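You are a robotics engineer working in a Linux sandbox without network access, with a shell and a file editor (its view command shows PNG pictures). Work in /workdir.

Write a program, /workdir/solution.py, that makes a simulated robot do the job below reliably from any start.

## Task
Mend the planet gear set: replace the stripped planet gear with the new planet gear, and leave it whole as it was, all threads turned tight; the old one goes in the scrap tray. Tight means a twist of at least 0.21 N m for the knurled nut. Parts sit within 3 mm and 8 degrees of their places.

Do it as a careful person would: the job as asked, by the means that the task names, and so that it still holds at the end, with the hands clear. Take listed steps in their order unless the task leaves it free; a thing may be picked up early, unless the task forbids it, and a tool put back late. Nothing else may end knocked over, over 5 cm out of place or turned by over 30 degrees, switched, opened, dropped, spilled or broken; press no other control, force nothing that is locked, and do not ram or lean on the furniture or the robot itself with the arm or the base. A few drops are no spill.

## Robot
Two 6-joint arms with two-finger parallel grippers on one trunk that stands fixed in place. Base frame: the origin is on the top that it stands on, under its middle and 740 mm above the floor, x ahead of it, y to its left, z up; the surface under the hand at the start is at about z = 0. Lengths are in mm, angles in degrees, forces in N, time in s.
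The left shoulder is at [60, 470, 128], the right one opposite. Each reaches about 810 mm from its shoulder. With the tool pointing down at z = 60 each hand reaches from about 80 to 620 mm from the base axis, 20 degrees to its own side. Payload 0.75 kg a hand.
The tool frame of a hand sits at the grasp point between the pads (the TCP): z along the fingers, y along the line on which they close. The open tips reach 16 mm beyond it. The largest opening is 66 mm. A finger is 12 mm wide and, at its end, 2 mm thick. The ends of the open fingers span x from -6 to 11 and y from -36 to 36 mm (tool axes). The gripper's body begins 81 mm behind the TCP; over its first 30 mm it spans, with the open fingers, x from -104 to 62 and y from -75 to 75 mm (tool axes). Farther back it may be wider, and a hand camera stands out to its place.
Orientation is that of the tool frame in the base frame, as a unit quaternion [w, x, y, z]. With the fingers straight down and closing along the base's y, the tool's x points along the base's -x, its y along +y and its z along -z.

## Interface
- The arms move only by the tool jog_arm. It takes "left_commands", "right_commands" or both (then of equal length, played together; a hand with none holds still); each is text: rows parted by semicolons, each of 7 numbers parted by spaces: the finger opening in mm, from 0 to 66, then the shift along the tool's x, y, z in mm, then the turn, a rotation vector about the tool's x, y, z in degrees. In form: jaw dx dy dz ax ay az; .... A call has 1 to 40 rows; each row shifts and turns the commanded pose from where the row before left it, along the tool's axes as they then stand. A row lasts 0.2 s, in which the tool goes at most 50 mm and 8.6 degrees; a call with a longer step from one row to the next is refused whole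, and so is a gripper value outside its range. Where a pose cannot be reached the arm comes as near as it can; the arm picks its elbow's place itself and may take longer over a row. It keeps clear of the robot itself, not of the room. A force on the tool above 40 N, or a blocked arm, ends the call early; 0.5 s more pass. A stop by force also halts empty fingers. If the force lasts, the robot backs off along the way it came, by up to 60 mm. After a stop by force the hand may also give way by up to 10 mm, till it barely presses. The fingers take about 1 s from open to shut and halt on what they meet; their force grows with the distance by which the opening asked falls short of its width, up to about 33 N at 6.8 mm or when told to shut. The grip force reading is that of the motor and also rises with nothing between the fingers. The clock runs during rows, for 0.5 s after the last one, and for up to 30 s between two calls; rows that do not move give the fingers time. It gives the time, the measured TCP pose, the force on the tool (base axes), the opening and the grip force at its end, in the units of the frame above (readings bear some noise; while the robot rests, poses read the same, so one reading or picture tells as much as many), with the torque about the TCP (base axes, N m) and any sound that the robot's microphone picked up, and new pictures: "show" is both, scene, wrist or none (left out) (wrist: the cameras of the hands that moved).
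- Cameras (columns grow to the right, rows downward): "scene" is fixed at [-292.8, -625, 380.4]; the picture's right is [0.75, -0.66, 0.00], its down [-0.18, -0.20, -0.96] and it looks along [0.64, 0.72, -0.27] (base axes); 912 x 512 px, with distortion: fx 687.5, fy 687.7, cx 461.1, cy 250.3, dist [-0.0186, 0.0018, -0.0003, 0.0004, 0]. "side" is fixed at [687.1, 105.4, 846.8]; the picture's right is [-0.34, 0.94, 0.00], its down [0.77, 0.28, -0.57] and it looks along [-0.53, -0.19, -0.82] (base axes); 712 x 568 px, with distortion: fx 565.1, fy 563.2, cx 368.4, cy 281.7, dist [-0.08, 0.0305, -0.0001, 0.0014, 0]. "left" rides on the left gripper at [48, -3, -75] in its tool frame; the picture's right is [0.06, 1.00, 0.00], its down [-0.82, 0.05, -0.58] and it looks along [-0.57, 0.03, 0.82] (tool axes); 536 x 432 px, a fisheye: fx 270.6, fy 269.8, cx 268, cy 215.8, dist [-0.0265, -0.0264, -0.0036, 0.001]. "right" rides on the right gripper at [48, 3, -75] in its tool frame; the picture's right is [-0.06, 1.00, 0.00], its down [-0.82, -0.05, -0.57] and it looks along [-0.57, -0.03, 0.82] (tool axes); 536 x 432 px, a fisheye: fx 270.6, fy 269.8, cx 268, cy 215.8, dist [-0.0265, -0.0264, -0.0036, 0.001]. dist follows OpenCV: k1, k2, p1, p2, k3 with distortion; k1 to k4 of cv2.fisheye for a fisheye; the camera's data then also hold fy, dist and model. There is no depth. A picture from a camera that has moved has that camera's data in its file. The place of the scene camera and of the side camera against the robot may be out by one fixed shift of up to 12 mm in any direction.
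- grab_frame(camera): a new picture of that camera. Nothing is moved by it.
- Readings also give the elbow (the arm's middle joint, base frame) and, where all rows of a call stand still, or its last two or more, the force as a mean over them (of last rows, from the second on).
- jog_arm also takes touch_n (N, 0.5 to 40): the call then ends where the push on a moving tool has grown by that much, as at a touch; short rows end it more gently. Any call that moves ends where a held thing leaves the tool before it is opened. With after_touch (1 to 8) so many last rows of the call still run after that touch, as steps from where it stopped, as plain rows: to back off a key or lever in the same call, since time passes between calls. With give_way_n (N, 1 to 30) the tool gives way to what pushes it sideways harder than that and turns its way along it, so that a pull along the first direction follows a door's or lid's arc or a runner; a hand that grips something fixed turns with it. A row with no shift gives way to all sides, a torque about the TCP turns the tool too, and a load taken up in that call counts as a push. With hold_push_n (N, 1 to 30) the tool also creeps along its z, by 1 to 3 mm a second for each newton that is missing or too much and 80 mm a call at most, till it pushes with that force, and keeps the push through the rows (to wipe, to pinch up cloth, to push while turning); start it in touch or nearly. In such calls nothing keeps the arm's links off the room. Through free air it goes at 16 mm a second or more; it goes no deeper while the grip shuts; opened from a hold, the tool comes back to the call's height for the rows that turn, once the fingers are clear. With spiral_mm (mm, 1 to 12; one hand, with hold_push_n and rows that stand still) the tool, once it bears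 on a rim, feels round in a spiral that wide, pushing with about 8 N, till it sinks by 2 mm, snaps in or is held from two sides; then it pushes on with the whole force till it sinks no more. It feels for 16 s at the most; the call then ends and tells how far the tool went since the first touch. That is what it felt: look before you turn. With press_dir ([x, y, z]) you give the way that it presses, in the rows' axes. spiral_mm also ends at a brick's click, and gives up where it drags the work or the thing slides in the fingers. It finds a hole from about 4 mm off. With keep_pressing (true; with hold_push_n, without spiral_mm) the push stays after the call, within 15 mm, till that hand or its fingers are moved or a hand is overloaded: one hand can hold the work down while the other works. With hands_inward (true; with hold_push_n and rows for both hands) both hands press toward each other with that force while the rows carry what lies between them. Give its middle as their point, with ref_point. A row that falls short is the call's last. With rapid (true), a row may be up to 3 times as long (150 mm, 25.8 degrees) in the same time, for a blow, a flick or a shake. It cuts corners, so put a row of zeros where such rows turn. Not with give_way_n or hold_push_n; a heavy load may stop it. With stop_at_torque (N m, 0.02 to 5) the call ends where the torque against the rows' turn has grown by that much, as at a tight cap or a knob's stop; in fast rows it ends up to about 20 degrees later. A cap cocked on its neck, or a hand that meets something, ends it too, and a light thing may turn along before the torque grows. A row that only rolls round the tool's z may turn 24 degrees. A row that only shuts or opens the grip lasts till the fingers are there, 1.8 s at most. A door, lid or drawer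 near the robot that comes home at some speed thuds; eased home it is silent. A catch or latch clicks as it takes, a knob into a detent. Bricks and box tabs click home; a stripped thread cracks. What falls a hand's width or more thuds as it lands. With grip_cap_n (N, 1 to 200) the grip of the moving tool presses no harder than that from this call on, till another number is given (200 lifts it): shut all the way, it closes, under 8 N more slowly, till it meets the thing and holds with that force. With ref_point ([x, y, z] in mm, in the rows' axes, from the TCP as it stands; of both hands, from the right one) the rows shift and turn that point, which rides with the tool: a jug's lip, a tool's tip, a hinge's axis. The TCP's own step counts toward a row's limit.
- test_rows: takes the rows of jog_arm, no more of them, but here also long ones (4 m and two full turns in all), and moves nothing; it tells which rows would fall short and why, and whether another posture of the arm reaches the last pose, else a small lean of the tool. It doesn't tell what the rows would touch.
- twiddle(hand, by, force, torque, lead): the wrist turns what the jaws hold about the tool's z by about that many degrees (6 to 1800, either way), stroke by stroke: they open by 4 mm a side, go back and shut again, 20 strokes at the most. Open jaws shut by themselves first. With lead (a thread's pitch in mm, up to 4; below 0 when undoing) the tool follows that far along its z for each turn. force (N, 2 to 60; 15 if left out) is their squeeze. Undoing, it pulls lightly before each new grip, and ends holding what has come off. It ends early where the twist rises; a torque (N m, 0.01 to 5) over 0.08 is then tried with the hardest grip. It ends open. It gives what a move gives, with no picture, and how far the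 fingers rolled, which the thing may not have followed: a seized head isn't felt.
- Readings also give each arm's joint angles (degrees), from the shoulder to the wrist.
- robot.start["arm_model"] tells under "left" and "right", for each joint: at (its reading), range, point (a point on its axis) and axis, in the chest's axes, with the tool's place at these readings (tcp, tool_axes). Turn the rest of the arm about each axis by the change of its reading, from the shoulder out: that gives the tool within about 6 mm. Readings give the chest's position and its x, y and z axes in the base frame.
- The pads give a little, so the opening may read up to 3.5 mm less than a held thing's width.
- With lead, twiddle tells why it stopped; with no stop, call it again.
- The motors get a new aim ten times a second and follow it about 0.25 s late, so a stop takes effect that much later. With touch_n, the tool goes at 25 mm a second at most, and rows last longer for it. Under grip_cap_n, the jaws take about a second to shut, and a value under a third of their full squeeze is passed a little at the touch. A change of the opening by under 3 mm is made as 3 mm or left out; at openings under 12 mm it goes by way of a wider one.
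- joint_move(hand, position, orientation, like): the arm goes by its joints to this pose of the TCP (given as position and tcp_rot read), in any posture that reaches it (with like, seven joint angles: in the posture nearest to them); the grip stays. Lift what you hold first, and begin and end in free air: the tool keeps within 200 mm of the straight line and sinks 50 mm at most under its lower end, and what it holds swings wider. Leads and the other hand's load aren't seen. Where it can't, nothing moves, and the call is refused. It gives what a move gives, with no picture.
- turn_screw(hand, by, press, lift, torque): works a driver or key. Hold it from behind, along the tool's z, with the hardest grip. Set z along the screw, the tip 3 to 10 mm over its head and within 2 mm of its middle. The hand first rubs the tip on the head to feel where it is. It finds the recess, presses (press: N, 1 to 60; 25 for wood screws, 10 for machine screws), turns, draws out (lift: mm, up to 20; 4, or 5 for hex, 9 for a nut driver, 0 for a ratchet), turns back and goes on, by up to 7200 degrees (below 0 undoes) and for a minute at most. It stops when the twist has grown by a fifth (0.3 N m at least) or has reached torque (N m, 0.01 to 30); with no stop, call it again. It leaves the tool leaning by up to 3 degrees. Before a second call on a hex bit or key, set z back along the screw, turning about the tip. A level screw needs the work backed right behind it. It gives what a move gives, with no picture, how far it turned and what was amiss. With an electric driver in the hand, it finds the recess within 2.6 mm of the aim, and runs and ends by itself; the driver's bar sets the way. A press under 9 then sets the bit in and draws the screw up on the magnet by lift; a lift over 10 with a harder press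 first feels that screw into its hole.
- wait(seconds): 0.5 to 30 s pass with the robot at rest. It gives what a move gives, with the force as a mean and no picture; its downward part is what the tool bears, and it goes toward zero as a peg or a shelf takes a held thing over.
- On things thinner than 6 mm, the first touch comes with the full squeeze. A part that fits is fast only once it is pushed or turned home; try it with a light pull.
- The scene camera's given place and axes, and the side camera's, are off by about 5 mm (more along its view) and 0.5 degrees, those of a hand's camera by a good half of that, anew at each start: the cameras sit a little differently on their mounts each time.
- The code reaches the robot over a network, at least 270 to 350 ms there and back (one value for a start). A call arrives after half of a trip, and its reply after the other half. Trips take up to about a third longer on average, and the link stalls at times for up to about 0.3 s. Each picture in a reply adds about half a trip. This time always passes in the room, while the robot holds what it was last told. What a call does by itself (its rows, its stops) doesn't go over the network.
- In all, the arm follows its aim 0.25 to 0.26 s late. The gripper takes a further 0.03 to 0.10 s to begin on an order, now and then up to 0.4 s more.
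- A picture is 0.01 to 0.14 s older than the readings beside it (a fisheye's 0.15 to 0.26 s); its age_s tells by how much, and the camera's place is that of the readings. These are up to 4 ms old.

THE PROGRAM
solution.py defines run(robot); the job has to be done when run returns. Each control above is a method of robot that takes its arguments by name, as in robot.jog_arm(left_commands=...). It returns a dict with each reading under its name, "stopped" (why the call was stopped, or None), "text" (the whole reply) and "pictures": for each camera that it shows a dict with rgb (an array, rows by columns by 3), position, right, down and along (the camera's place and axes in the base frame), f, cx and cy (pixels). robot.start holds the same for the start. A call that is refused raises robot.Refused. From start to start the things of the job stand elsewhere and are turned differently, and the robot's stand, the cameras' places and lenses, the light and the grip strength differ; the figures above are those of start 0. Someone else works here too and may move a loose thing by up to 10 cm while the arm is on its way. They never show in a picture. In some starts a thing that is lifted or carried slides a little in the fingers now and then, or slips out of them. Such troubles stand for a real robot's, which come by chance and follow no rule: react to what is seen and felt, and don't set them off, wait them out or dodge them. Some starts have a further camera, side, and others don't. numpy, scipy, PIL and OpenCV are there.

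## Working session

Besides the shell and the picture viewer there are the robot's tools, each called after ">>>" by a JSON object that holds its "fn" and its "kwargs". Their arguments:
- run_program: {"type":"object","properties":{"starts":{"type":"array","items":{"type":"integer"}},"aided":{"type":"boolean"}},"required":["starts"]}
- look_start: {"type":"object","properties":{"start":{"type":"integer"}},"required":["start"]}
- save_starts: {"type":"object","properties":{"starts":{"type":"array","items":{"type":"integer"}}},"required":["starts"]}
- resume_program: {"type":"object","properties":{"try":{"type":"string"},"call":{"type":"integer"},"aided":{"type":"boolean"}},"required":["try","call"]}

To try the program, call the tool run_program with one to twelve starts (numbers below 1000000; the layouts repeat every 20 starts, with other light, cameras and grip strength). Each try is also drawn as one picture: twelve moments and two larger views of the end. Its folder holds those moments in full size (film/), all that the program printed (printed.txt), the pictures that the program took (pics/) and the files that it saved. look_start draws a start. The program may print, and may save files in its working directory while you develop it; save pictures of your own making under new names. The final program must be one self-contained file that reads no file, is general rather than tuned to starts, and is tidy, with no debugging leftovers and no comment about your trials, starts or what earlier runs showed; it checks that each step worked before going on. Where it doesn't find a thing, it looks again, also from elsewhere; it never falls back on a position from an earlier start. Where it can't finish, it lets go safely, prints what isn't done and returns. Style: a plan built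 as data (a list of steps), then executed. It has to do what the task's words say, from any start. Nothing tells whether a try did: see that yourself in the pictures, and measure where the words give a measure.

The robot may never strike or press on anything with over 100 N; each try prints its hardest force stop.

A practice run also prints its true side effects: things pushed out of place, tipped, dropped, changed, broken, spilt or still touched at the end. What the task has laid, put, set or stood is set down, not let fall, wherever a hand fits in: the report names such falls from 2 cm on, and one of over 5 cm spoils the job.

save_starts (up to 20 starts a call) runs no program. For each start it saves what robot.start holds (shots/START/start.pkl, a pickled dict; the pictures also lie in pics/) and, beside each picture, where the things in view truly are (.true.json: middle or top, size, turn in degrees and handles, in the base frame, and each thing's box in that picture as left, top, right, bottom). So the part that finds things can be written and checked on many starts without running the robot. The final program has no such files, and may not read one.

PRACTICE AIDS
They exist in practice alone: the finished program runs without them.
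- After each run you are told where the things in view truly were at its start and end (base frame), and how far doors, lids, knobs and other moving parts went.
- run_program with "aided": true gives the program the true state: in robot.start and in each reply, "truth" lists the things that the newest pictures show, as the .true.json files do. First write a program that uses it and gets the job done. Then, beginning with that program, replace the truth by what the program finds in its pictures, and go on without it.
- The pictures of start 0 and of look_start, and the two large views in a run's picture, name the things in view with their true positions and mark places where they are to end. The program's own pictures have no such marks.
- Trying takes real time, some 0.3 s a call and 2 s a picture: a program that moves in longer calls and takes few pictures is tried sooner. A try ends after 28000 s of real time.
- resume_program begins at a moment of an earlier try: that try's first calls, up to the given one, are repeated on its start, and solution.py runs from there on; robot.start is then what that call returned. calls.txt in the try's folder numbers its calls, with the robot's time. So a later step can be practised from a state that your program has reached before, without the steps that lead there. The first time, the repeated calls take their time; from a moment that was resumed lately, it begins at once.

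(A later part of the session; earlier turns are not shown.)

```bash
                                abs((last - first)[[1, 2, 4]].sum()) / 3, 2)))
        path = [first]
        for share in (1 - np.cos(np.linspace(0, np.pi, count + 1)[1:])) / 2:
            between = first + share * (last - first)
            rotation = self.chain.forward(between)[0][:3, :3]
            path.append(self.chain.inverse(frame(rotation, start + share * (end - start)), between))
        ways = np.clip(np.diff(path, axis=0) * count / 0.03, -1, 1)
        commands = [joints + self.lead(joints, way) for joints, way in zip(path, [ways[0], *ways])]
        self.play([self.chain.forward(joints)[0] for joints in commands])
        if free:
            turned = np.trunc(ways[-1]) * ((self.joints - first) * ways[-1] > 0.08)
            usual = self.usual_lead(self.stretch(last))
            surplus = commands[-1] - self.joints - np.where(turned > 0, usual[1], usual[0])
            self.lags.append((self.stretch(last), turned, np.clip(surplus, -1, 1)))

    def is_at(self, goal, within):
        miss = gap(goal, self.pose)
        return norm(miss[:2]) < within and abs(miss[2]) < 1.5 * within and norm(miss[3:5]) < 1.5 * within

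    def settle(self, goal, within=0.8):
        """Goes to a pose, and a few times again till it is this near."""
        for _ in range(4):
            self.move(goal, pace=8)
            if self.is_at(goal, within):
                break

    def roll(self, angle, rise=0.0, pace=22.0, **options):
        """Turns the last joint alone, anticlockwise from above; says whether it got there."""
        if self.aim is None:
            self.relax()
        joints = self.chain.inverse(raised(self.aim, rise), self.joints)
        way = np.eye(6)[5] * np.sign(self.chain.forward(joints)[1][5, 5])
        angles = np.linspace(0, angle, int(np.ceil(abs(angle) / pace)) + 1)
        return self.play([self.chain.forward(joints + way * a)[0] for a in angles], **options)

    def set_jaw(self, opening):
        self.jaw = opening
        self.play([], rest=3)

    def view(self):
        """A picture from the hand. In the first one, the fingers show how the camera sits."""
        view = View(self.robot.grab_frame(camera=self.hand)["pictures"][self.hand])
        mount = self.mount
        if mount is None:
            fit = view.align(lambda tool: finger_edges(tool, self.opening), self.read, self.read,
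                             spread([3] * 3 + [0.25] * 3), (24, 18, 12, 6, 3, 2))
            mount = inv(self.read) @ view.pose
            if fit.support > 0.8:
                mount = self.mount = inv(fit.pose) @ view.pose
        view.pose = self.pose @ mount
        view.hide_fingers(self.pose, self.opening)
        return view


E
cat > src/e_job.py <<'E'
# ---------------------------------------------------------------- the bench

class Bench:
    """A map of where the bench top was seen bare, and of how high things may stand elsewhere."""

    CELL, CORNER = 3.0, np.array([-150.0, -600.0])

    def __init__(self):
        self.cells = self.CORNER + self.CELL * np.moveaxis(np.indices((290, 400)), 0, -1)
        self.bare = np.zeros(self.cells.shape[:2], bool)

    def update(self, view, scene):
        eye = view.pose[:3, 3]
        slant = norm(self.cells - eye[:2], axis=2) / eye[2]
        pixels = view.pixels(np.dstack([self.cells, np.zeros(self.bare.shape)]))
        green = view.sample(pixels, view.tinted("green")) > 0
        covered = view.shows(pixels) & ~green & (slant < 0.7) & self.bare
        if covered.any():
            covered[covered] = view.trace(pixels[covered], scene)[0] < 0
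        self.bare = (self.bare | green & (slant < 2)) & ~binary_opening(covered, np.ones((5, 5)))

    def heights(self, scene, margin):
        """The height of what stands within margin mm of each cell. What is unknown may rise as a steep hill."""
        known = np.where(norm(self.cells, axis=2) < 52, 130.0, 0.0)
        for shape, pose in scene:
            near = norm(self.cells - pose[:2, 3], axis=2) < shape.radius + self.CELL
            eye = pose[:3, 3] + (0, 0, 1e4)
            rays = unit(np.c_[self.cells[near], np.zeros(near.sum())] - eye)
            reach = shape.hit(carry(inv(pose), eye), rays @ pose[:3, :3])[0]
            known[near] = np.maximum(known[near], eye[2] + reach * rays[:, 2])
        unknown = binary_opening(~self.bare & (maximum_filter(known, 7) == 0), np.ones((5, 5)))
        hills = np.minimum(2 * self.CELL * distance_transform_edt(unknown), 270)
        disc = cv2.getStructuringElement(cv2.MORPH_ELLIPSE, (2 * int(margin / self.CELL) + 1,) * 2)
        return cv2.dilate(np.maximum(known, hills), disc)

    def under(self, grid, points):
        index = np.clip(np.round((points[..., :2] - self.CORNER) / self.CELL), 0, np.subtract(grid.shape, 1))
        return grid[tuple(np.moveaxis(index.astype(int), -1, 0))]

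    def depth(self, heights, points):
        """How deep the deepest of these points lies in what stands on the bench."""
        return (self.under(heights, points) - points[..., 2]).max()


# ---------------------------------------------------------------- the job

SPARE = 14.0  # how much wider than a part the fingers open
HOVER = 32.0  # from how far above its grip a part is looked at
OVERVIEW = 200.0  # the height from which the bench is looked over
STROKE = 290.0  # the turn of one stroke on the nut
TIGHT = 0.38  # the twist to be read in N m: the 0.21 that is asked, the wrist's own friction and a margin


class Job:
    """What is known of the things, and what the arms can do with them."""

    def __init__(self, robot):
        self.robot, self.bench = robot, Bench()
        self.arms = [Arm(robot, hand) for hand in ("left", "right")]
        self.arm = None  # the arm at work; the other one is parked
        self.poses, self.seats = {}, {}
        self.mounted = set()  # what is on the carrier
        self.missed = {}  # where the things that have gone missing last were
        self.load = None  # the part in the fingers
        self.first_hold = self.hold = None  # its pose in the tool frame when gripped, and as last seen

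    def scene(self, without=()):
        return [(LOOKS[name].shape, pose) for name, pose in self.poses.items() if name not in without]

    # ------------------------------------------------------------ looking

    def look(self):
        """A picture from the working hand, whose pose is first corrected by the gear set, if that shows."""
        arm = self.arm
        view, tool = arm.view(), arm.pose
        if self.load:
            self.poses[self.load] = tool @ self.hold
        landmarks = sorted(self.mounted - {"nut", "collar"})
        if not landmarks or arm.mount is None:
            return view

        def edges_at(pose):
            return view.edges([(LOOKS[name].shape, pose @ inv(tool) @ self.poses[name]) for name in landmarks],
                              self.scene(without=landmarks))

        doubt = spread([25] * 3 + [6] * 3)
        fit = view.align(edges_at, tool, tool, doubt)
        if fit.support < 0.65 and (arm.sighting is None or fit.count > 100):
            span, yaws = (70, (-10, -5, 0, 5, 10)) if arm.sighting is None else (12, (-2, 0, 2))
            start = view.search(edges_at(tool), tool, span, yaws, (-span / 6, 0, span / 6))
            fit = view.align(edges_at, start, tool, doubt, (8, 6, 4, 3, 2.5, 2))
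        self.fit = fit  # DEV
        if fit.support > 0.62 and fit.count > 150:
            arm.learn(tool @ inv(fit.pose) @ tool, fit.covariance)
            view.pose = arm.pose @ arm.mount
        if self.load:
            self.poses[self.load] = arm.pose @ self.hold
        if arm.sighting is not None:
            self.bench.update(view, self.scene())
        return view

    def look_at_gear_set(self):
        view = self.look()
        if self.arm.sighting is not self.arm.read:
            raise Trouble("the gear set does not show clearly")
        return view

    def look_over(self, place, roll):
        """A picture from high over a place, or from as near to it as the arm gets."""
        arm = self.arm
        goal = shift(*place[:2, 3], OVERVIEW) @ yawed(arm.heading(place))
        while arm.strain(goal) > 0.94:
            goal = goal @ shift(x=-5)
        self.travel(goal @ yawed(roll) @ DOWN, WIDE)
        return self.look()

    def outlooks(self, near):
        """Pictures from ever more places, beginning over the given one."""
        if near is not None:
            for roll in (0, 120, -120):
                yield self.look_over(near, roll)
        for camera in ("side", "scene"):
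            if camera in self.robot.start["pictures"]:
                yield View(self.robot.grab_frame(camera=camera)["pictures"][camera])
        for y, x in itertools.product((-60, -220, 60, 220), (160, 300)):
            self.use(min(self.arms, key=lambda arm: arm.strain(shift(x, y))))
            for roll in (-90, 90):
                yield self.look_over(shift(x, y), roll)

    def spot(self, name, view):
        """Looks for a thing in a picture, first where it should be, and notes its pose."""
        looks, others = LOOKS[name], self.scene(without=[name])
        guesses = [(self.poses[name], 10)] if name in self.poses else []
        guesses += [(shift(x, y), 10 + 0.6 * looks.shape.radius) for x, y in view.patches(looks)]
        for guess, span in guesses:
            pose = view.recognise(looks, guess, span, others)
            if pose is not None:
                self.poses[name] = levelled(pose)
                return True
        return False

    def lose(self, name):
        self.mounted.discard(name)
        self.missed[name] = self.poses.pop(name)

    def find(self, name):
        if name not in self.poses and not any(self.spot(name, view) for view in self.outlooks(self.missed.get(name))):
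            raise Trouble(f"the {name} is nowhere to be seen")
        return self.poses[name]

    def height_on_pin(self, name, view):
        """How high a part's foot is on its pin or stud; None if it is not seen there."""
        looks, others, part, seat = LOOKS[name], self.scene(without=[name]), PARTS[name], self.seats[name]

        def edges_at(pose):
            return view.edges([(looks.shape, pose)], others)

        fits = [view.align(edges_at, start, start, spread((0.3, 0.3, 3, 1, 1, 1)), (4, 2.5, 2))
                for start in (at_height(seat, z) for z in np.arange(part.seat, min(part.entry, part.seat + 16), 3))]
        fit = max(fits, key=lambda f: f.support * f.count / (f.count + 10))
        self.pinfit = fit, view.likeness(looks, fit.pose, others)  # DEV
        if fit.support < 0.5 or apart(fit.pose, seat) > 2.5 or view.likeness(looks, fit.pose, others) < 0.3:
            return None
        self.poses[name] = at_height(seat, fit.pose[2, 3])
        return fit.pose[2, 3]

    def watch_load(self, view):
        """Notes how the part now sits in the fingers."""
        name, tool = self.load, self.arm.pose
        others = self.scene(without=[name])
        fit = view.align(lambda pose: view.edges([(LOOKS[name].shape, pose)], others), tool @ self.hold,
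                         tool @ self.first_hold, spread((2, 0.4, 1, 0.5, 2, 2), tool), (8, 6, 4, 2.5, 2))
        self.loadfit = fit  # DEV
        if fit.support < 0.5 or not self.grips(name):
            raise Trouble(f"the {name} does not sit in the fingers as it should")
        self.poses[name], self.hold = fit.pose, inv(tool) @ fit.pose
        if tilt_of(self.hold) < 2.5:
            self.hold = inv(DOWN) @ levelled(DOWN @ self.hold)

    def grips(self, name):
        return self.arm.jaw == 0 and abs(self.arm.opening - PARTS[name].width) < 3.5

    # ------------------------------------------------------------ moving

    def bulk(self, opening):
        """Points on the underside of the hand and of its load, in tool axes."""
        if self.load:
            shape = LOOKS[self.load].shape
            return np.r_[hand_points(opening), carry(self.hold, shape.points[::3] * (1, 1, 0))]
        return hand_points(opening)

    def travel(self, goal, jaw=None):
        """Takes the working hand to a pose, over whatever stands between."""
        arm, start = self.arm, self.arm.pose
        heights = self.bench.heights(self.scene(without=[self.load]), margin=9)
        points = np.r_[self.bulk(arm.opening), self.bulk(jaw or arm.opening)]
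        ends = [(*pose[:2, 3], arm.heading(pose) + arm.roll_at(pose)) for pose in (start, goal)]
        way = np.linspace(*ends, 2 + int(norm(np.subtract(*ends)) / 6))
        safe = min(OVERVIEW, 9 + max(self.bench.depth(heights, carry(shift(x, y) @ yawed(yaw) @ DOWN, points))
                                     for x, y, yaw in way))
        if start[2, 3] < safe - 3:
            arm.move(at_height(start, safe), pace=15)
        arm.jaw = arm.jaw if jaw is None else jaw
        if goal[2, 3] < safe - 3:
            arm.move(at_height(goal, safe))
        arm.move(goal)

    def park(self, arm):
        goal = shift(230, 300 * np.sign(arm.chain.shoulder[1]), 250) @ DOWN
        if arm is self.arm:
            self.travel(goal, WIDE)
            self.arm = None
        else:
            arm.move(goal)

    def use(self, arm):
        """Puts this arm to work; the first time, it looks at the gear set to learn where it truly is."""
        if self.arm not in (None, arm):
            self.park(self.arm)
        self.arm = arm
        for roll in (0, 60, -60):
            if arm.sighting is None and self.mounted:
                self.look_over(self.poses["carrier"], roll)
        if arm.sighting is None and self.mounted:
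            raise Trouble(f"the {arm.hand} hand cannot make out the gear set")

    def easiest(self, name, tools):
        """Of these poses of the hand at a part, the one with the most room and the least turning."""
        arm, points = self.arm, hand_points(PARTS[name].width + SPARE)
        tight, roomy = (self.bench.heights(self.scene(without=[name]), margin) for margin in (3, 15))

        def cost(tool):
            depths = [max(0, self.bench.depth(heights, carry(tool, points))) for heights in (tight, roomy)]
            roll = arm.roll_at(tool)
            return 1e4 * (abs(roll) > ROLL_LIMIT) + 100 * depths[0] + 5 * depths[1] + abs(roll) / 10 \
                + abs(roll - arm.roll_at(arm.pose)) / 10

        return min(tools, key=cost)

    def hand_yaws(self, name, place):
        """The yaws under which the hand may hold a part at a place."""
        if name == "retainer":
            return [yaw_of(place) + 60 + angle for angle in PIN_ANGLES]
        if PARTS[name] is GEAR and norm(gap(place, self.seats[name])[:3]) < 20:
            inward = bearing(self.poses["carrier"][:2, 3] - place[:2, 3])
            return [min((inward + turned for turned in (0, 25, -25)),
                        key=lambda yaw: abs(wrap(yaw - self.arm.heading(place))) > ROLL_LIMIT)]
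        return range(0, 360, 15)

    def grip_pose(self, name, yaw):
        part = PARTS[name]
        return shift(*self.poses[name][:3, 3]) @ yawed(yaw) @ shift(part.offset, 0, part.tips + TIP) @ DOWN

    def best_grip(self, name):
        return self.easiest(name, [self.grip_pose(name, yaw) for yaw in self.hand_yaws(name, self.poses[name])])

    def placing_pose(self, place, yaw):
        """The pose of the hand, of about this yaw, that brings its load to a place."""
        turned = yaw - yaw_of(place @ inv(self.hold))
        if self.load == "retainer":
            turned -= wrap(turned, 120)
        return place @ yawed(turned) @ inv(self.hold)

    def placing_yaw(self, place):
        return yaw_of(self.easiest(self.load, [self.placing_pose(place, yaw)
                                               for yaw in self.hand_yaws(self.load, place)]))

    @staticmethod
    def within_reach(arm, place):
        return arm.reaches(at_height(place, 130 if place[2, 3] > 30 else 85))

    def room(self, name):
        """For each cell of the bench, the room that this part would have around it there."""
        bare = self.bench.heights(self.scene(without=[name]), margin=0) == 0
        return self.bench.CELL * distance_transform_edt(bare) - LOOKS[name].shape.radius

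    def free_place(self, name, arms):
        """A roomy place on the bench near the gear set, which these arms reach with ease."""
        cells, room = self.bench.cells, self.room(name)
        cost = norm(cells - self.poses["carrier"][:2, 3], axis=2) - 4 * np.minimum(room, 45) + 1e4 * (room < 20)
        for arm in arms:
            distance = norm(cells - arm.chain.shoulder[:2], axis=2)
            cost += 0.5 * np.maximum(distance - 430, 0) + 1e4 * (abs(distance - 390) > 160)
        if cost.min() > 5e3:
            raise Trouble(f"there is no room on the bench for the {name}")
        return shift(*cells.reshape(-1, 2)[cost.argmin()])

    # ------------------------------------------------------------ handling

    def shut_on(self, name):
        self.arm.set_jaw(0)
        if not self.grips(name):
            raise Trouble(f"the fingers did not get hold of the {name}")
        self.load, self.hold = name, inv(self.arm.pose) @ self.poses[name]
        self.hold[1, 3] = 0
        self.first_hold = self.hold

    def let_go(self, rise=HOVER):
        arm = self.arm
        if self.load:
            self.poses[self.load], self.load = levelled(arm.pose @ self.hold), None
        arm.relax()
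        arm.set_jaw(min(WIDE, max(arm.opening, 20) + SPARE))
        arm.move(raised(arm.pose, rise), pace=10)

    def lift_off(self, name):
        """Draws the held part straight up, till it is clear of its pin or stud or of the bench."""
        start = self.arm.pose
        rise = PARTS[name].entry + 5 - (start @ self.hold)[2, 3] if name in self.mounted else 10
        self.mounted.discard(name)
        for height in np.linspace(0, rise, int(np.ceil(max(rise, 0) / 10)) + 1)[1:]:
            self.arm.move(raised(start, height), pace=5, free=False)
        if self.arm.pose[2, 3] < start[2, 3] + rise - 5:
            raise Trouble(f"the {name} sticks")

    def hover_over(self, name, destination):
        """Brings the hand best suited to take a part there over that part, following it if it has been moved."""
        for _ in range(6):
            pose = self.find(name)
            arms = [arm for arm in self.arms if self.within_reach(arm, pose)]
            if not arms:
                raise Trouble(f"the {name} is out of reach")
            self.use(min(arms, key=lambda arm: max(arm.strain(pose), arm.strain(destination)) - 0.05 * (arm is self.arm)
                         - self.within_reach(arm, destination)))
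            self.travel(raised(self.best_grip(name), HOVER), WIDE)
            if name in self.mounted:
                if self.height_on_pin(name, self.look_at_gear_set()) is not None:
                    return
                self.lose(name)
            elif not self.spot(name, self.look()):
                self.lose(name)
            elif apart(pose, self.poses[name]) < 10 and abs(wrap(yaw_of(pose) - yaw_of(self.poses[name]))) < 15:
                return
        raise Trouble(f"the {name} is not where it seems to be")

    def pick_up(self, name, destination):
        self.hover_over(name, destination)
        arm = self.arm
        if name == "nut" and name in self.mounted:
            self.unscrew()
        else:
            yaw = min(self.hand_yaws(name, self.poses[name]), key=lambda yaw: abs(wrap(yaw - yaw_of(arm.pose))))
            arm.jaw = PARTS[name].width + SPARE
            arm.move(raised(self.grip_pose(name, yaw), 18), pace=8)
            arm.settle(self.grip_pose(name, yaw))
            view = self.look()
            if name not in self.mounted and not self.spot(name, view):
                self.lose(name)
            if name not in self.poses or not arm.is_at(self.grip_pose(name, yaw), 5):
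                raise Trouble(f"the {name} is not between the fingers")
            if not arm.is_at(self.grip_pose(name, yaw), 1.2):
                arm.settle(self.grip_pose(name, yaw))
            self.shut_on(name)
        self.lift_off(name)

    def set_down(self, place, yaw):
        name = self.load
        self.arm.move(raised(self.placing_pose(place, yaw), -2.5), pace=5, free=False)
        self.let_go()
        self.poses[name] = at_height(self.poses[name], place[2, 3])
        if not self.spot(name, self.look()):
            self.lose(name)
            raise Trouble(f"the {name} does not lie where it was put")

    def lay_down(self, arms):
        """Sets the load down on the bench, within reach of these arms."""
        name = self.load
        for _ in range(3):
            place = self.free_place(name, arms) @ yawed(yaw_of(self.arm.pose @ self.hold))
            yaw = self.placing_yaw(place)
            self.travel(raised(self.placing_pose(place, yaw), 22))
            self.look()
            if self.bench.under(self.room(name), place[:3, 3]) > 12:
                return self.set_down(place, yaw)
        raise Trouble(f"there is no room on the bench for the {name}")

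    def fetch(self, name, destination):
        """Gets a part into a hand that reaches the destination, by way of the bench if need be."""
        self.pick_up(name, destination)
        if not self.within_reach(self.arm, destination):
            self.lay_down(self.arms)
            self.pick_up(name, destination)

    def slide_on(self, name, depth, yaw=None):
        """Brings the load over its pin or stud and lowers it till its foot is at that depth."""
        arm, seat, entry = self.arm, self.seats[name], PARTS[name].entry
        yaw = self.placing_yaw(seat) if yaw is None else yaw

        def over(height):
            return self.placing_pose(at_height(seat, height), yaw)

        def sinks_to(height):
            for x, y, twist in ((0, 0, 0), (1.5, 0, 2), (-1.5, 0, -2), (0, 1.5, 4), (0, -1.5, -4)):
                arm.move(nudged(over(height - 3), np.r_[x, y, 0, 0, 0, twist]), pace=3, free=False)
                if (arm.pose @ self.hold)[2, 3] < height + 1.8:
                    return True
            return False

        self.travel(over(entry + 12))
        for _ in range(4):
            for height in (entry + 6, entry + 1.5):
                self.watch_load(self.look_at_gear_set())
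                if tilt_of(self.hold) > 10:
                    raise Trouble(f"the {name} has tipped in the fingers")
                arm.move(over(height), pace=5)
            steps = np.linspace(entry, depth, int(np.ceil((entry - depth) / 7)) + 1)[1:]
            if apart(arm.pose, over(entry)) < 1.3 and all(sinks_to(height) for height in steps):
                return
            arm.move(at_height(arm.pose, over(entry + 12)[2, 3]), pace=5, free=False)
        raise Trouble(f"the {name} does not go on")

    # ------------------------------------------------------------ the nut

    def grip_nut(self, roll, tips):
        """Takes the nut on the stud anew, with the wrist rolled so far; gives the height of its foot."""
        arm, part = self.arm, PARTS["nut"]
        yaw = arm.heading(self.seats["nut"]) + roll
        if self.load:
            self.load = None
            arm.set_jaw(part.width + SPARE)
        arm.jaw = part.width + SPARE
        arm.roll(roll - arm.roll_at(arm.pose))
        height = self.height_on_pin("nut", self.look_at_gear_set())
        if height is None:
            raise Trouble("the nut is not on the stud")
        grip = raised(self.grip_pose("nut", yaw), tips - part.tips)
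        if arm.pose[2, 3] > grip[2, 3] + 22:
            arm.move(raised(grip, 16), pace=8)
        if not arm.is_at(grip, 1.1):
            arm.settle(grip)
        self.shut_on("nut")
        arm.relax()
        return height

    def unscrew(self):
        """Undoes the nut stroke by stroke, till it follows a light pull."""
        arm, rise = self.arm, THREAD_PITCH * STROKE / 360
        for _ in range(14):
            height = self.grip_nut(-STROKE / 2, PARTS["nut"].tips)
            arm.roll(20, pace=4)
            arm.roll(STROKE - 20, rise + 3)
            if height + rise > THREAD_START - 0.3:
                before = arm.pose
                arm.move(raised(before, 7), pace=3, free=False)
                if arm.pose[2, 3] > before[2, 3] + 4.3:
                    self.hold = self.first_hold = shift(z=PARTS["nut"].tips + TIP) @ DOWN
                    return
                arm.move(before, pace=3, free=False)
                arm.relax()
        raise Trouble("the nut does not come off")

    def run_down(self):
        """Turns the nut down the thread till it meets the collar."""
        for _ in range(14):
            height = self.grip_nut(STROKE / 2, -1)
            near = height < PARTS["nut"].seat + 3
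            if not self.arm.roll(-STROKE, -THREAD_PITCH * STROKE / 360 - 3, 6 if near else 20, stop_at_torque=0.15):
                return
        raise Trouble("the nut does not run down its thread")

    # ------------------------------------------------------------ the steps

    def survey(self):
        for arm in self.arms:
            self.park(arm)
        carrier = at_height(self.find("gear set"), 0)
        pins = [carrier @ shift(x, y, GEAR.seat) for x, y in PINS]
        self.seats = {name: at_height(carrier, part.seat) for name, part in PARTS.items()}
        self.poses = {"carrier": carrier, **dict(zip(("new gear", "second gear", "third gear"), pins)),
                      **{name: self.seats[name] for name in ("retainer", "collar", "nut")}}
        self.mounted = set(self.poses)
        self.use(min(self.arms, key=lambda arm: arm.strain(carrier)))
        views = [self.look_over(carrier, roll) for roll in (135, 45, -45, -135)]
        face = np.c_[15 * round_about(np.arange(40.0)), np.full(40, 14)]
        brown = [np.mean([view.sample(view.pixels(carry(pin, face)), view.tinted(*LOOKS["old gear"].tints))
                          for view in views]) for pin in pins]
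        if sorted(brown)[2] < sorted(brown)[1] + 0.25:
            raise Trouble("the stripped gear cannot be told from the others")
        del self.poses["new gear"]
        self.poses.update(zip(("second gear", "third gear", "old gear"), (pins[k] for k in np.argsort(brown))))
        self.seats["old gear"] = self.seats["new gear"] = self.poses["old gear"]
        self.mounted = set(self.poses)
        for name in ("tray", "new gear"):
            if not any(self.spot(name, view) for view in views):
                self.find(name)

    def take_off(self, name):
        if name in self.mounted:
            self.pick_up(name, self.seats[name])
            self.lay_down([self.arm])
        self.find(name)

    def scrap(self, name):
        self.fetch(name, self.find("tray"))
        for _ in range(4):
            place = at_height(self.poses["tray"], 4)
            yaw = self.placing_yaw(place)
            self.travel(raised(self.placing_pose(place, yaw), 60))
            self.spot("tray", self.look())
            if apart(place, self.poses["tray"]) < 12:
                return self.set_down(place, yaw)
        raise Trouble("the tray is not where it seems to be")

    def put_on(self, name):
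        self.fetch(name, self.seats[name])
        depth = THREAD_START if name == "nut" else PARTS[name].seat
        self.slide_on(name, depth, self.arm.heading(self.seats[name]) + STROKE / 2 if name == "nut" else None)
        if name == "nut":
            self.arm.roll(-STROKE, -1)
            self.mounted.add(name)
            return
        self.let_go()
        height = self.height_on_pin(name, self.look_at_gear_set())
        if height is None or height > depth + 2:
            raise Trouble(f"the {name} is not on its seat")
        self.poses[name] = self.seats[name]
        self.mounted.add(name)

    def tighten(self):
        arm = self.arm
        self.run_down()
        arm.relax()
        height = self.grip_nut(20, -3)
        if height > PARTS["nut"].seat + 2:
            raise Trouble("the nut jams on its thread")
        for _ in range(25):
            arm.roll(-2, rest=3)
            if arm.twist > TIGHT:
                self.let_go()
                return
        raise Trouble("the nut does not get tight")

    def withdraw(self):
        if self.arm:
            self.park(self.arm)

    def recover(self):
        """Empties the working hand safely after a step has gone wrong."""
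        if self.load and not self.grips(self.load):
            self.poses[self.load] = self.arm.pose
            self.lose(self.load)
            self.load = None
        if self.load and self.load not in self.mounted:
            self.lay_down([self.arm])
        elif self.arm:
            self.let_go()


Step = namedtuple("Step", "words action things", defaults=((),))
PLAN = [
    Step("find the gear set, the scrap tray and the new gear", Job.survey),
    Step("unscrew the nut", Job.take_off, ("nut",)),
    Step("take the collar off", Job.take_off, ("collar",)),
    Step("take the retainer off", Job.take_off, ("retainer",)),
    Step("put the stripped gear in the scrap tray", Job.scrap, ("old gear",)),
    Step("put the new gear on its pin", Job.put_on, ("new gear",)),
    Step("put the retainer back", Job.put_on, ("retainer",)),
    Step("put the collar back", Job.put_on, ("collar",)),
    Step("start the nut on its thread", Job.put_on, ("nut",)),
    Step("turn the nut tight", Job.tighten),
    Step("take the hands clear", Job.withdraw),
]
ATTEMPTS = 4


def succeeds(job, words, action, things=()):
    try:
        action(job, *things)
    except (Trouble, job.robot.Refused) as trouble:
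        print(f"Trouble when trying to {words}: {trouble}")
        return False
    return True


def run(robot):
    job = Job(robot)
    for index, step in enumerate(PLAN):
        for _ in range(ATTEMPTS):
            if succeeds(job, *step):
                break
            succeeds(job, "free the hand", Job.recover)
        else:
            succeeds(job, "take the hands clear", Job.withdraw)
            print("Not done: " + "; ".join(step.words for step in PLAN[index:]) + ".")
            return
    print("The gear set is mended.")
E
cat > dev/rec.py <<'E'


import pickle, traceback, functools
np.set_printoptions(suppress=True,linewidth=200,precision=1)
TN={'nut':'knurled nut','collar':'brass collar','retainer':'gear retainer','old gear':'stripped planet gear','new gear':'planet gear','tray':'scrap tray','gear set':'planet carrier'}
LOG=open('trace.txt','w')
class G: job=None;rec=None;shots=[];depth=0;c=None;part='nut'
def say(*a): print(len(G.rec.log),' '*G.depth+' '.join(' '.join(str(x).split()) for x in a),file=LOG,flush=True)
class Rec:
    def __init__(s,robot): s._r=robot;s.start=robot.start;s.Refused=robot.Refused;s.log=[]
    def __getattr__(s,n):
        def f(**k):
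            try: r=getattr(s._r,n)(**k)
            except s.Refused as e:
                s.log.append((n,k,{}));say('REFUSED',n,e);raise
            s.log.append((n,k,r))
            extra=[l for l in r['text'].split('\n') if not l.startswith(('left_','right_','chest','time_s','taken','right joints','left joints','stops so far'))]
            if extra: say('##',n,extra)
            return r
        return f
def rel(p):
    j=G.job
    return p[:3,3]-(j.poses['carrier'][:3,3] if 'carrier' in j.poses else 0)
def tr(n):
    T=[t for t in (G.rec.log[-1][2].get('truth') or []) if t['name']==TN.get(n)] if G.rec.log else []
    if n=='new gear': T=[t for t in T if min(norm(np.array(t['centre'])-G.c-[*PINS[k],53]) for k in (0,1))>4]
    return ' '.join(f"T{np.array(t['centre'])-G.c} y{t['yaw']:.0f} t{t['tilt']} f{t['foot_top_z'][0]:.0f}" for t in T)
def state():
    a=G.job.arm
    if not a: return ''
    return f"{a.hand[0]}{rel(a.pose)} y{yaw_of(a.pose):.0f} t{tilt_of(a.pose):.1f} o{a.opening} g{a.reply[a.hand+'_gripper_force']:.0f} F{np.array(a.reply[a.hand+'_contact_force']).round()} q{a.twist}"
def hook(cls,name,after=None,nest=False):
    old=getattr(cls,name)
    @functools.wraps(old)
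    def f(self,*a,**k):
        if nest:
            say('>',name,*[x for x in a if isinstance(x,str)],'t=%.0f'%G.rec.log[-1][2].get('time_s',0) if G.rec.log else '');G.depth+=1
            if a and isinstance(a[0],str): G.part=a[0]
        try: r=old(self,*a,**k)
        except Trouble as e:
            if nest: say('TROUBLE',name,e,state(),tr(G.part))
            raise
        finally: G.depth-=nest
        if after: after(self,r,*a,**k)
        return r
    setattr(cls,name,f)
def after_look(j,v):
    f=getattr(j,'fit',None);j.fit=None
    G.shots.append(dict(call=len(G.rec.log),cam=v.pose,tool=j.arm.pose,opening=j.arm.opening,poses=dict(j.poses),mounted=set(j.mounted),load=j.load,hand=j.arm.hand,seats=dict(j.seats),hold=j.hold,first=j.first_hold))
    if f: say('look',gap(j.arm.pose,G.before),f'{f.support:.2f}',f.count)
_look=Job.look
def look(j): G.before=j.arm.pose;return _look(j)
Job.look=look
hook(Job,'look',after_look)
hook(Job,'spot',lambda j,r,n,v:say('spot',n,r,*([rel(j.poses[n]),round(yaw_of(j.poses[n])),round(tilt_of(j.poses[n]))] if r else []),tr(n)))
hook(Job,'height_on_pin',lambda j,r,n,v:say('onpin',n,r is not None,gap(j.pinfit[0].pose,j.seats[n]),f'{j.pinfit[0].support:.2f} {j.pinfit[0].count} l{j.pinfit[1]:.2f}',tr(n)))
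hook(Job,'watch_load',lambda j,r,v:say('load',gap(inv(j.arm.pose)@j.loadfit.pose,j.first_hold),rel(j.loadfit.pose),f'{j.loadfit.support:.2f}',j.loadfit.count,tr(j.load)))
hook(Arm,'move',lambda a,r,g,**k:say('move' if k.get('free',True) else 'push',state(),'miss',gap(a.pose,g)[:3],tr(G.job.load)))
hook(Arm,'roll',lambda a,r,ang,*x,**k:say('roll',round(ang),r,state(),tr('nut')))
hook(Arm,'set_jaw',lambda a,r,o:say('jaw',round(o),state(),tr(G.part)))
for n in 'survey take_off scrap put_on tighten withdraw recover pick_up lay_down slide_on unscrew run_down find'.split(): hook(Job,n,nest=n!='find')
PLAN=[s._replace(action=getattr(Job,s.action.__name__)) for s in PLAN]
_init=Job.__init__
def init(j,r): G.job=j;_init(j,r)
Job.__init__=init
_run=run
def run(robot):
    r=G.rec=Rec(robot)
    for t in robot.start.get('truth') or []:
        if t['name']=='planet carrier': G.c=np.array(t['centre'])*[1,1,0]
    try: _run(r)
    except Exception: print(traceback.format_exc());say(traceback.format_exc())
    pickle.dump((robot.start,r.log),open('log.pkl','wb'));pickle.dump(G.shots,open('shots.pkl','wb'))
    cv2.imwrite('map.png',np.clip(G.job.bench.heights(G.job.scene(),0)*2+30*~G.job.bench.bare,0,255).astype(np.uint8)[::-1,::-1])
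E
cat > build.sh <<'E'
cd /workdir; cat src/a_geom.py src/b_model.py src/c_vision.py src/d_arm.py src/e_job.py dev/rec.py $1 > solution.py
E
cat > out.sh <<'E'
cd /workdir; cut -c1-${2:-200} $(ls -dt runs/*start${1}/ | head -1)trace.txt
E
sh build.sh; cd /tmp && python -c "
exec(open('/workdir/solution.py').read())"
```

```text
(no output)
```

>>> {"fn": "run_program", "kwargs": {"starts": [13], "aided": true}}

```text
start 13: the program ran to its end; ended at 1409 s after 534 calls; force stops 0; side effects: none; picture: runs/007_start13/film.png
truly, at the start (base frame, mm): planet gear middle [234.0, -30.0, 53.0], turned -90.0 degrees; planet gear middle [183.0, -1.0, 53.0], turned -90.0 degrees; planet gear middle [266.0, -191.0, 7.0], turned -92.0 degrees; gear retainer middle [208.0, -30.0, 67.0], turned -90.0 degrees; brass collar middle [200.0, -30.0, 78.0], turned -90.0 degrees; knurled nut middle [200.0, -30.0, 89.0], turned -90.0 degrees; stripped planet gear middle [183.0, -59.0, 53.0], turned -90.0 degrees; scrap scrap tray top [180.0, 200.0, 4.0], turned -90.0 degrees; leaflet middle [467.0, -111.0, 133.0], turned -86.0 degrees; planet carrier middle [200.0, -30.0, 55.0], turned -90.0 degrees; scrap tray middle [180.0, 200.0, 18.0], turned -90.0 degrees
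truly, at the end (base frame, mm): planet gear middle [234.0, -30.0, 53.0], turned -90.0 degrees; planet gear middle [183.0, -1.0, 53.0], turned -90.0 degrees; planet gear middle [183.0, -59.0, 53.0], turned -167.0 degrees; gear retainer middle [209.0, -30.0, 67.0], turned -90.0 degrees; brass collar middle [81.0, -72.0, 11.0], turned -25.0 degrees; knurled nut middle [197.0, -149.0, 6.0], turned -134.0 degrees; stripped planet gear middle [176.0, 195.0, 11.0], turned -151.0 degrees; scrap scrap tray top [180.0, 200.0, 4.0], turned -90.0 degrees; scrap tray middle [180.0, 200.0, 18.0], turned -90.0 degrees; planet carrier middle [200.0, -30.0, 55.0], turned -90.0 degrees; leaflet middle [467.0, -111.0, 133.0], turned -86.0 degrees
Trouble when trying to take the collar off: the collar does not lie where it was put
Trouble when trying to put the collar back: the collar is not where it seems to be
Trouble when trying to put the collar back: the collar is not where it seems to be
Trouble when trying to put the collar back: the collar is not where it seems to be
Trouble when trying to put the collar back: the collar is not where it seems to be
Not done: put the collar back; start the nut on its thread; turn the nut tight; take the hands clear.
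```

```bash
cd /workdir; sh out.sh 13 | wc -l; sh out.sh 13 | head -120
```

```text
659
0 > survey 
2  move  miss [-1.1 0.2 -0.1] 
4  move  miss [-0.2 -0.2 -0.5] 
5  spot gear set True [204.7 -27.9 -0.1] 0 0 T[ 0. 0. 55.] y-90 t0 f14
6  move r[ -1. -0.2 200.3] y72 t0.2 o66.1 g0 F[ -4. -12. -5.] q-0.03 miss [-1. -0.2 0.3] 
7  look [ 5. -3.9 -0.3 -0.6 3.1 -1.6] 0.73 616
8  move r[ 0. -0.3 199.7] y-153 t0.3 o66.1 g0 F[ 4. 13. 4.] q0.01 miss [ 0. -0.3 -0.3] 
9  look [ 0.8 0.1 -0.5 -0.2 -0.1 -0.1] 0.73 591
10  move r[ -0.5 -0.4 200.2] y117 t0.3 o66.1 g0 F[-2. -4. -2.] q-0.01 miss [-0.5 -0.4 0.2] 
11  look [-0.2 -0.2 -0.4 0.1 0.1 -0. ] 0.71 605
12  move r[ 0.1 -0.9 199.7] y27 t0.2 o66.1 g0 F[ 0. 1. -1.] q-0.02 miss [ 0.1 -0.9 -0.3] 
13  look [-0.3 0. 0.1 0.1 -0. -0. ] 0.76 655
14  move r[ 0.8 -0.9 200.1] y-63 t0.1 o66.1 g0 F[-3. -8. -5.] q0.06 miss [ 0.8 -0.9 0.1] 
15  look [-0. 0.5 -0.2 -0. -0.2 0. ] 0.78 660
15  spot tray True [-25.5 225.5 1.2] 0 0 T[-20. 230. 18.] y-90 t0 f0
15  spot new gear True [ 66.2 -161.5 0.3] -5 0 T[ 66. -161. 7.] y-92 t0 f0
15 > take_off nut t=0
15  > pick_up nut t=0
16   move r[ -0.2 0.1 134.9] y-60 t0.1 o66.1 g0 F[1. 2. 4.] q-0.03 miss [-0.2 0.1 1.4] 
17   look [ 0.6 -0.2 0.1 -0. -0.1 -0.5] 0.82 651
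17   onpin nut True [-0.1 0.1 0.9 -0.2 0.2 -0. ] 0.87 74 l0.99 T[ 0. 0. 89.] y-90 t0 f83
17   > unscrew t=0
18    roll -13 True r[ -0. -0.2 133.4] y-73 t0.1 o42.9 g0 F[-0. -1. 2.] q0.03 T[ 0. 0. 89.] y-90 t0 f83
19    look [-0.1 0.1 -0.1 -0.1 0. -0. ] 0.82 585
19    onpin nut True [ 0. 0.1 0.9 -0.2 0. -0. ] 0.91 79 l0.99 T[ 0. 0. 89.] y-90 t0 f83
20    move r[ 0.5 0. 120.4] y-73 t0.3 o42.9 g0 F[1. 1. 4.] q0.02 miss [0.5 0. 2. ] 
21    move r[ 0.5 0. 103.4] y-73 t0.1 o42.9 g0 F[0. 1. 3.] q-0.05 miss [0.5 0. 0.9] 
22    jaw 0 r[ -0.2 0. 103. ] y-73 t0.1 o28.9 g33 F[-0. 1. 7.] q-0.02 T[ 0. 0. 89.] y-90 t0 f83
24    roll 20 True r[ 0. 0.1 103.1] y-54 t0.1 o28.9 g33 F[2. 6. 6.] q-0.07 T[ 0. 0. 89.] y-70 t0 f84
25    roll 270 True r[ -0.7 -0.1 104.1] y-143 t0.2 o28.9 g33 F[ 0. -1. -2.] q-0.04 T[ 0. 0. 90.] y-160 t0 f85
26    jaw 43 r[ -0.9 -0.2 104.1] y-143 t0.2 o42.6 g0 F[ 1. 1. -2.] q0.03 T[ 0. 0. 90.] y-160 t0 f85
27    roll -290 True r[ -0.9 -0.7 104.6] y-73 t0.4 o42.6 g0 F[-2. -5. -4.] q0.04 T[ 0. 0. 90.] y-160 t0 f85
28    look [ 0.4 -0.1 -0.1 -0.1 0.1 -0.3] 0.84 495
28    onpin nut True [ 0. 0.1 1.9 -0.6 0.1 -0. ] 0.68 61 l0.99 T[ 0. 0. 90.] y-160 t0 f85
29    jaw 0 r[ 0.6 -1.1 104.4] y-73 t0.4 o28.5 g33 F[ 1. -0. 1.] q-0.02 T[ 0. 0. 90.] y-161 t0 f85
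31    roll 20 True r[ 0.9 -1. 104.4] y-54 t0.3 o28.5 g33 F[ 2. 10. 7.] q-0.09 T[ 0. 0. 90.] y-141 t0 f85
32    roll 270 True r[ -0.4 -0.8 105.9] y-144 t0.6 o28.5 g33 F[-1. -2. -6.] q-0.05 T[ 0. 0. 92.] y129 t0 f86
33    jaw 43 r[ 0.1 -2.3 106.4] y-144 t0.8 o42.6 g0 F[-2. -6. -3.] q0.01 T[ 0. 0. 91.] y130 t0 f86
34    roll -290 True r[ 0.5 -1.8 106.4] y-73 t0.7 o42.6 g0 F[-0. -1. -3.] q0.04 T[ 0. 0. 91.] y130 t0 f86
35    look [-0.3 0.5 -0.1 -0. -0. -0. ] 0.87 521
35    onpin nut True [-0. 0.1 3.2 0.2 0.4 -0. ] 0.74 67 l0.99 T[ 0. 0. 91.] y130 t0 f86
36    move r[ 0.2 -0.5 104.4] y-73 t0.3 o42.6 g0 F[ 3. 11. 0.] q0.03 miss [ 0.2 -0.5 -0.3] 
37    jaw 0 r[ 0.1 -0.1 104.2] y-73 t0.2 o28.9 g33 F[ 4. 13. 1.] q-0.02 T[ 0. 0. 91.] y129 t0 f86
39    roll 20 True r[ 0.3 -0. 104.3] y-54 t0.3 o28.9 g33 F[1. 6. 5.] q-0.07 T[ 0. 0. 91.] y149 t0 f86
40    roll 270 True r[ -0.6 0.1 105.4] y-144 t0.1 o28.9 g33 F[1. 5. 3.] q-0.03 T[ 0. 0. 93.] y59 t0 f87
41    jaw 43 r[ -0.5 0.1 105.4] y-144 t0.1 o42.9 g0 F[ 1. 4. -1.] q0.01 T[ 0. 0. 93.] y59 t0 f87
42    roll -289 True r[ -0.6 -0.8 105.2] y-73 t0.3 o42.9 g0 F[ 1. 1. -2.] q-0.01 T[ 0. 0. 93.] y59 t0 f87
43    look [-0.1 -0. 0.1 -0. -0. 0. ] 0.87 504
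43    onpin nut True [ 0. 0.2 4.3 -0.5 -0. -0. ] 0.71 65 l0.99 T[ 0. 0. 93.] y59 t0 f87
44    jaw 0 r[ 0.2 -0.4 105.6] y-73 t0.1 o28.5 g33 F[2. 4. 0.] q-0.03 T[ 0. 0. 93.] y58 t0 f87
46    roll 20 True r[ 0.4 -0.2 105.7] y-53 t0.1 o28.5 g34 F[3. 6. 4.] q-0.06 T[ 0. 0. 93.] y78 t0 f87
47    roll 270 True r[ -1. -0.1 106.6] y-143 t0.1 o28.5 g33 F[-1. -2. -5.] q-0.1 T[ 0. 0. 94.] y-13 t0 f88
48    jaw 43 r[ -0.5 -0.4 106.7] y-143 t0.1 o42.6 g0 F[-0. -1. -3.] q0.02 T[ 0. 0. 94.] y-13 t0 f88
49    roll -290 True r[ 0.1 -1.4 107.4] y-73 t0.4 o42.6 g0 F[ 0. 1. -1.] q0.04 T[ 0. 0. 94.] y-13 t0 f88
50    look [ 0.1 -0. -0. -0. 0.1 0. ] 0.87 522
50    onpin nut True [-0.1 0.2 5.4 -0.8 -0.1 -0. ] 0.72 66 l0.99 T[ 0. 0. 94.] y-13 t0 f88
51    move r[ 0.1 -1.3 105.5] y-73 t0.3 o42.6 g0 F[1. 3. 1.] q0.02 miss [ 0.1 -1.3 -1.4] 
52    move r[ 0.5 0.2 107.2] y-74 t0.1 o42.6 g0 F[ 1. 1. -1.] q-0.02 miss [0.5 0.2 0.3] 
53    jaw 0 r[ 0.1 0.3 107.2] y-73 t0.1 o28.9 g33 F[ 0. 1. -0.] q0.0 T[ 0. 0. 94.] y-13 t0 f88
55    roll 20 True r[ 0.3 0.4 107.2] y-54 t0.2 o28.9 g33 F[2. 5. 5.] q-0.08 T[ 0. 0. 94.] y6 t0 f88
56    roll 270 True r[ -0.5 0.1 108.4] y-144 t0.1 o28.9 g33 F[-2. -5. -3.] q-0.07 T[ 0. 0. 95.] y-83 t0 f90
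57    jaw 43 r[ -0.7 -0.1 108.4] y-143 t0.1 o42.6 g0 F[-1. -4. -4.] q0.01 T[ 0. 0. 95.] y-83 t0 f89
58    roll -290 True r[ 0.6 -0. 109.3] y-73 t0.3 o42.6 g0 F[ 0. 2. -1.] q0.01 T[ 0. 0. 95.] y-83 t0 f89
59    look [-0.1 0.1 0. -0. 0. -0. ] 0.87 521
59    onpin nut True [ 0.1 0.2 6.7 -0.6 0.1 -0. ] 0.67 61 l0.99 T[ 0. 0. 95.] y-83 t0 f89
60    jaw 0 r[ 0.1 0.2 109.3] y-73 t0.2 o28.9 g33 F[1. 3. 0.] q0.0 T[ 0. 0. 95.] y-84 t0 f89
62    roll 20 True r[ 0.2 0.3 109.3] y-54 t0.3 o28.9 g33 F[1. 4. 5.] q-0.09 T[ 0. 0. 95.] y-64 t0 f90
63    roll 270 True r[ -0.3 0.4 110.8] y-144 t0.2 o28.9 g33 F[-0. 3. -2.] q-0.07 T[ 0. 0. 96.] y-154 t0 f91
64    jaw 43 r[ -0.1 -0.8 110.8] y-143 t0.5 o42.6 g0 F[-1. -5. -3.] q-0.06 T[ 0. 0. 96.] y-154 t0 f91
65    roll -290 True r[ 0.3 -0.9 110.8] y-73 t0.5 o42.6 g0 F[ 0. -3. -2.] q0.03 T[ 0. 0. 96.] y-154 t0 f91
66    look [ 0. -0.1 -0. -0. 0. -0. ] 0.85 519
66    onpin nut True [ 0. 0.1 7.5 -0.4 0.4 -0. ] 0.67 61 l0.99 T[ 0. 0. 96.] y-154 t0 f91
67    move r[ 0.8 0.5 109.8] y-73 t0.2 o42.6 g0 F[ 3. 13. 0.] q0.01 miss [0.8 0.5 0.9] 
68    move r[ 0.9 0.3 109.4] y-73 t0.3 o42.6 g0 F[ 4. 12. 1.] q0.01 miss [0.9 0.3 0.5] 
69    move r[ 0.1 -1. 107.2] y-73 t0.3 o42.6 g0 F[ 1. 5. -1.] q0.0 miss [ 0.1 -1. -1.7] 
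70    move r[ 0.2 -1.2 107.2] y-73 t0.3 o42.6 g0 F[ 0. 4. -2.] q-0.04 miss [ 0.2 -1.2 -1.7] 
71    jaw 0 r[ 0.4 -1.2 107.2] y-73 t0.3 o28.9 g33 F[ 1. 3. -1.] q-0.01 T[ 0. 0. 96.] y-154 t0 f91
73    roll 20 True r[ 0.9 -0.8 107.2] y-53 t0.2 o28.9 g33 F[ 3. 10. 6.] q-0.08 T[ 0. 0. 96.] y-134 t0 f91
74    roll 270 True r[ -1.3 -0.3 108.6] y-144 t0.2 o28.9 g33 F[-1. 4. -0.] q-0.04 T[ 0. 0. 98.] y135 t0 f92
75    push r[ -2.3 -1.8 109.4] y-144 t0.8 o28.9 g33 F[ -2. -2. -15.] q0.0 miss [-0.9 -1.5 -6.3] T[-1. -1. 98.] y135 t1 f92
76    push r[ -1.8 -0.5 108.6] y-144 t0.2 o28.5 g33 F[2. 7. 5.] q0.02 miss [-0.5 -0.2 -0.1] T[ 0. 0. 97.] y135 t0 f92
78    jaw 43 r[ -1.7 -0.2 108.6] y-144 t0.2 o42.6 g0 F[1. 5. 1.] q-0.01 T[ 0. 0. 97.] y135 t0 f92
79    roll -289 True r[ -1.4 -1.2 106.9] y-73 t0.3 o42.6 g0 F[-1. -4. -2.] q-0.01 T[ 0. 0. 97.] y135 t0 f92
80    look [ 0.1 -0. 0.1 -0. -0. 0. ] 0.85 502
80    onpin nut True [ 0.1 0.2 8.8 -0.6 0. -0. ] 0.58 53 l0.99 T[ 0. 0. 97.] y135 t0 f92
81    move r[ 0.7 -1. 110.5] y-73 t0.1 o42.6 g0 F[ 1. 6. -1.] q0.03 miss [ 0.7 -1. 0.2] 
82    move r[ -0.5 1. 110.7] y-73 t0.4 o42.6 g0 F[-0. -4. 2.] q0.01 miss [-0.5 1. 0.4] 
83    move r[ -0. 0.8 110.6] y-73 t0.5 o42.6 g0 F[-3. -7. -0.] q-0.01 miss [-0. 0.8 0.3] 
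84    move r[ 0.1 0.7 110.1] y-73 t0.1 o42.6 g0 F[-2. -3. 0.] q-0.04 miss [ 0.1 0.7 -0.2] 
85    jaw 0 r[ -0. 0.7 110.1] y-73 t0.2 o28.9 g33 F[-2. -3. -0.] q-0.03 T[ 0. 0. 97.] y135 t0 f92
87    roll 20 True r[ -0. 0.7 110.2] y-54 t0.1 o28.9 g33 F[-0. 3. 2.] q-0.02 T[ 0. 0. 97.] y154 t0 f92
88    roll 270 True r[ 0.1 0.3 111.7] y-143 t0.1 o28.9 g33 F[ 1. 3. -2.] q0.0 T[ 0. -1. 99.] y64 t0 f93
89    push r[ 0. -0.2 115.8] y-143 t0.3 o28.9 g34 F[ 0. 1. -6.] q0.0 miss [-0. -0.6 -2.9] T[ 0. -1. 103.] y64 t0 f98
90    push r[ 0.1 0.1 112.6] y-143 t0.1 o28.9 g33 F[1. 2. 4.] q0.02 miss [-0. -0.2 0.9] T[ 0. -1. 100.] y64 t0 f94
92    jaw 43 r[ 0.3 0.4 112.3] y-143 t0.2 o42.6 g0 F[2. 7. 2.] q0.0 T[ 0. 0. 98.] y64 t0 f92
93    roll -290 True r[ 0.1 -0.5 112.3] y-73 t0.2 o42.6 g0 F[ 1. 0. -1.] q0.03 T[ 0. 0. 98.] y64 t0 f92
94    look [ 0.1 0.1 -0. -0. -0. -0. ] 0.86 524
94    onpin nut True [ 0.1 0.3 9.6 -0.7 0. -0. ] 0.57 52 l0.99 T[ 0. 0. 98.] y64 t0 f92
95    jaw 0 r[ 0.2 -0.3 112.3] y-73 t0.4 o28.5 g33 F[ 1. 0. -0.] q0.03 T[ 0. 0. 98.] y64 t0 f92
97    roll 20 True r[ 0.5 0.1 112.2] y-55 t0.2 o28.9 g33 F[2. 8. 3.] q-0.46 T[ 0. 0. 98.] y67 t0 f92
98    roll 270 True r[ -6.5 -2.1 114.7] y-144 t1.3 o28.1 g33 F[-5. -5. 5.] q-0.09 T[ 2. 3. 100.] y-83 t2 f93
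99    push r[ -7.6 -3.1 118.7] y-143 t1.6 o28.1 g33 F[-1. 1. -6.] q0.02 miss [-1.1 -1. -3. ] T[ 1. 2. 104.] y-83 t3 f97
100    push r[ -7. -2.1 116.9] y-144 t1.3 o28.1 g33 F[-1. 1. 9.] q-0.02 miss [-0.5 0. 2.2] T[ 2. 3. 102.] y-84 t3 f95
102    jaw 43 r[ -6.9 -2. 116.9] y-144 t1.3 o42.9 g0 F[0. 5. 0.] q0.0 T[ 3. 3. 100.] y-80 t15 f89
103    roll -289 True r[ -6. -1.5 116.8] y-72 t1.0 o43.3 g1 F[3. 9. 1.] q0.05 T[ 0. 0. 98.] y-166 t0 f92
104    look [-0.2 -0. 0.1 0. -0.1 0.1] 0.86 548
104    onpin nut True [ 0.1 0.1 9.1 -0.3 -0.2 0. ] 0.74 63 l0.98 T[ 0. 0. 98.] y-166 t0 f92
105    move r[ -0.6 0.1 110.8] y-73 t0.2 o42.9 g0 F[0. 1. 4.] q-0.01 miss [-0.6 0.1 0.2] 
106    jaw 0 r[ -0.1 -0. 110.3] y-74 t0.1 o28.5 g33 F[0. 2. 6.] q0.0 T[ 0. 0. 98.] y-166 t0 f92
108    roll 20 True r[ 0.3 0.2 110.1] y-54 t0.2 o28.5 g33 F[3. 7. 6.] q-0.05 T[ 0. 0. 98.] y-147 t0 f92
109    roll 270 True r[ -0.7 -0.1 111.8] y-144 t0.3 o28.5 g34 F[ 1. 3. -2.] q-0.05 T[ 0. -1. 99.] y123 t1 f93
110    push r[ -0.9 -1.3 116. ] y-144 t0.4 o28.5 g33 F[ 0. -0. -6.] q0.04 miss [-0.2 -1.2 -2.8] T[ 0. -2. 104.] y123 t1 f98
111    push r[ -0.8 -0.7 112.9] y-144 t0.3 o28.5 g33 F[1. 4. 5.] q-0.01 miss [-0.1 -0.6 1.1] T[ 0. -1. 100.] y123 t1 f94
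113    jaw 43 r[ -0.9 -0.1 112.3] y-144 t0.4 o42.6 g0 F[2. 8. 2.] q0.0 T[ 0. 0. 98.] y123 t0 f92
114    roll -289 True r[ -0.9 -0.9 112.1] y-73 t0.3 o42.6 g0 F[-1. -1. -2.] q0.02 T[ 0. 0. 98.] y123 t0 f92
115    look [ 0.1 0.1 0. -0. -0. 0. ] 0.84 512
115    onpin nut True [-0. 0.1 9.3 -0.6 0.1 -0. ] 0.63 58 l0.99 T[ 0. 0. 98.] y123 t0 f92
116    move r[ -0.6 -0. 111.8] y-73 t0.3 o42.6 g0 F[-1. -6. 0.] q0.03 miss [-0.6 -0. 1. ] 
117    jaw 0 r[ -0.1 0.1 111.5] y-73 t0.2 o28.9 g32 F[ -4. -12. -0.] q0.0 T[ 0. 0. 98.] y123 t0 f92
119    roll 20 True r[ 0.2 0.5 111.3] y-55 t0.3 o28.5 g33 F[2. 9. 4.] q-0.35 T[ 0. 0. 98.] y125 t0 f92
```

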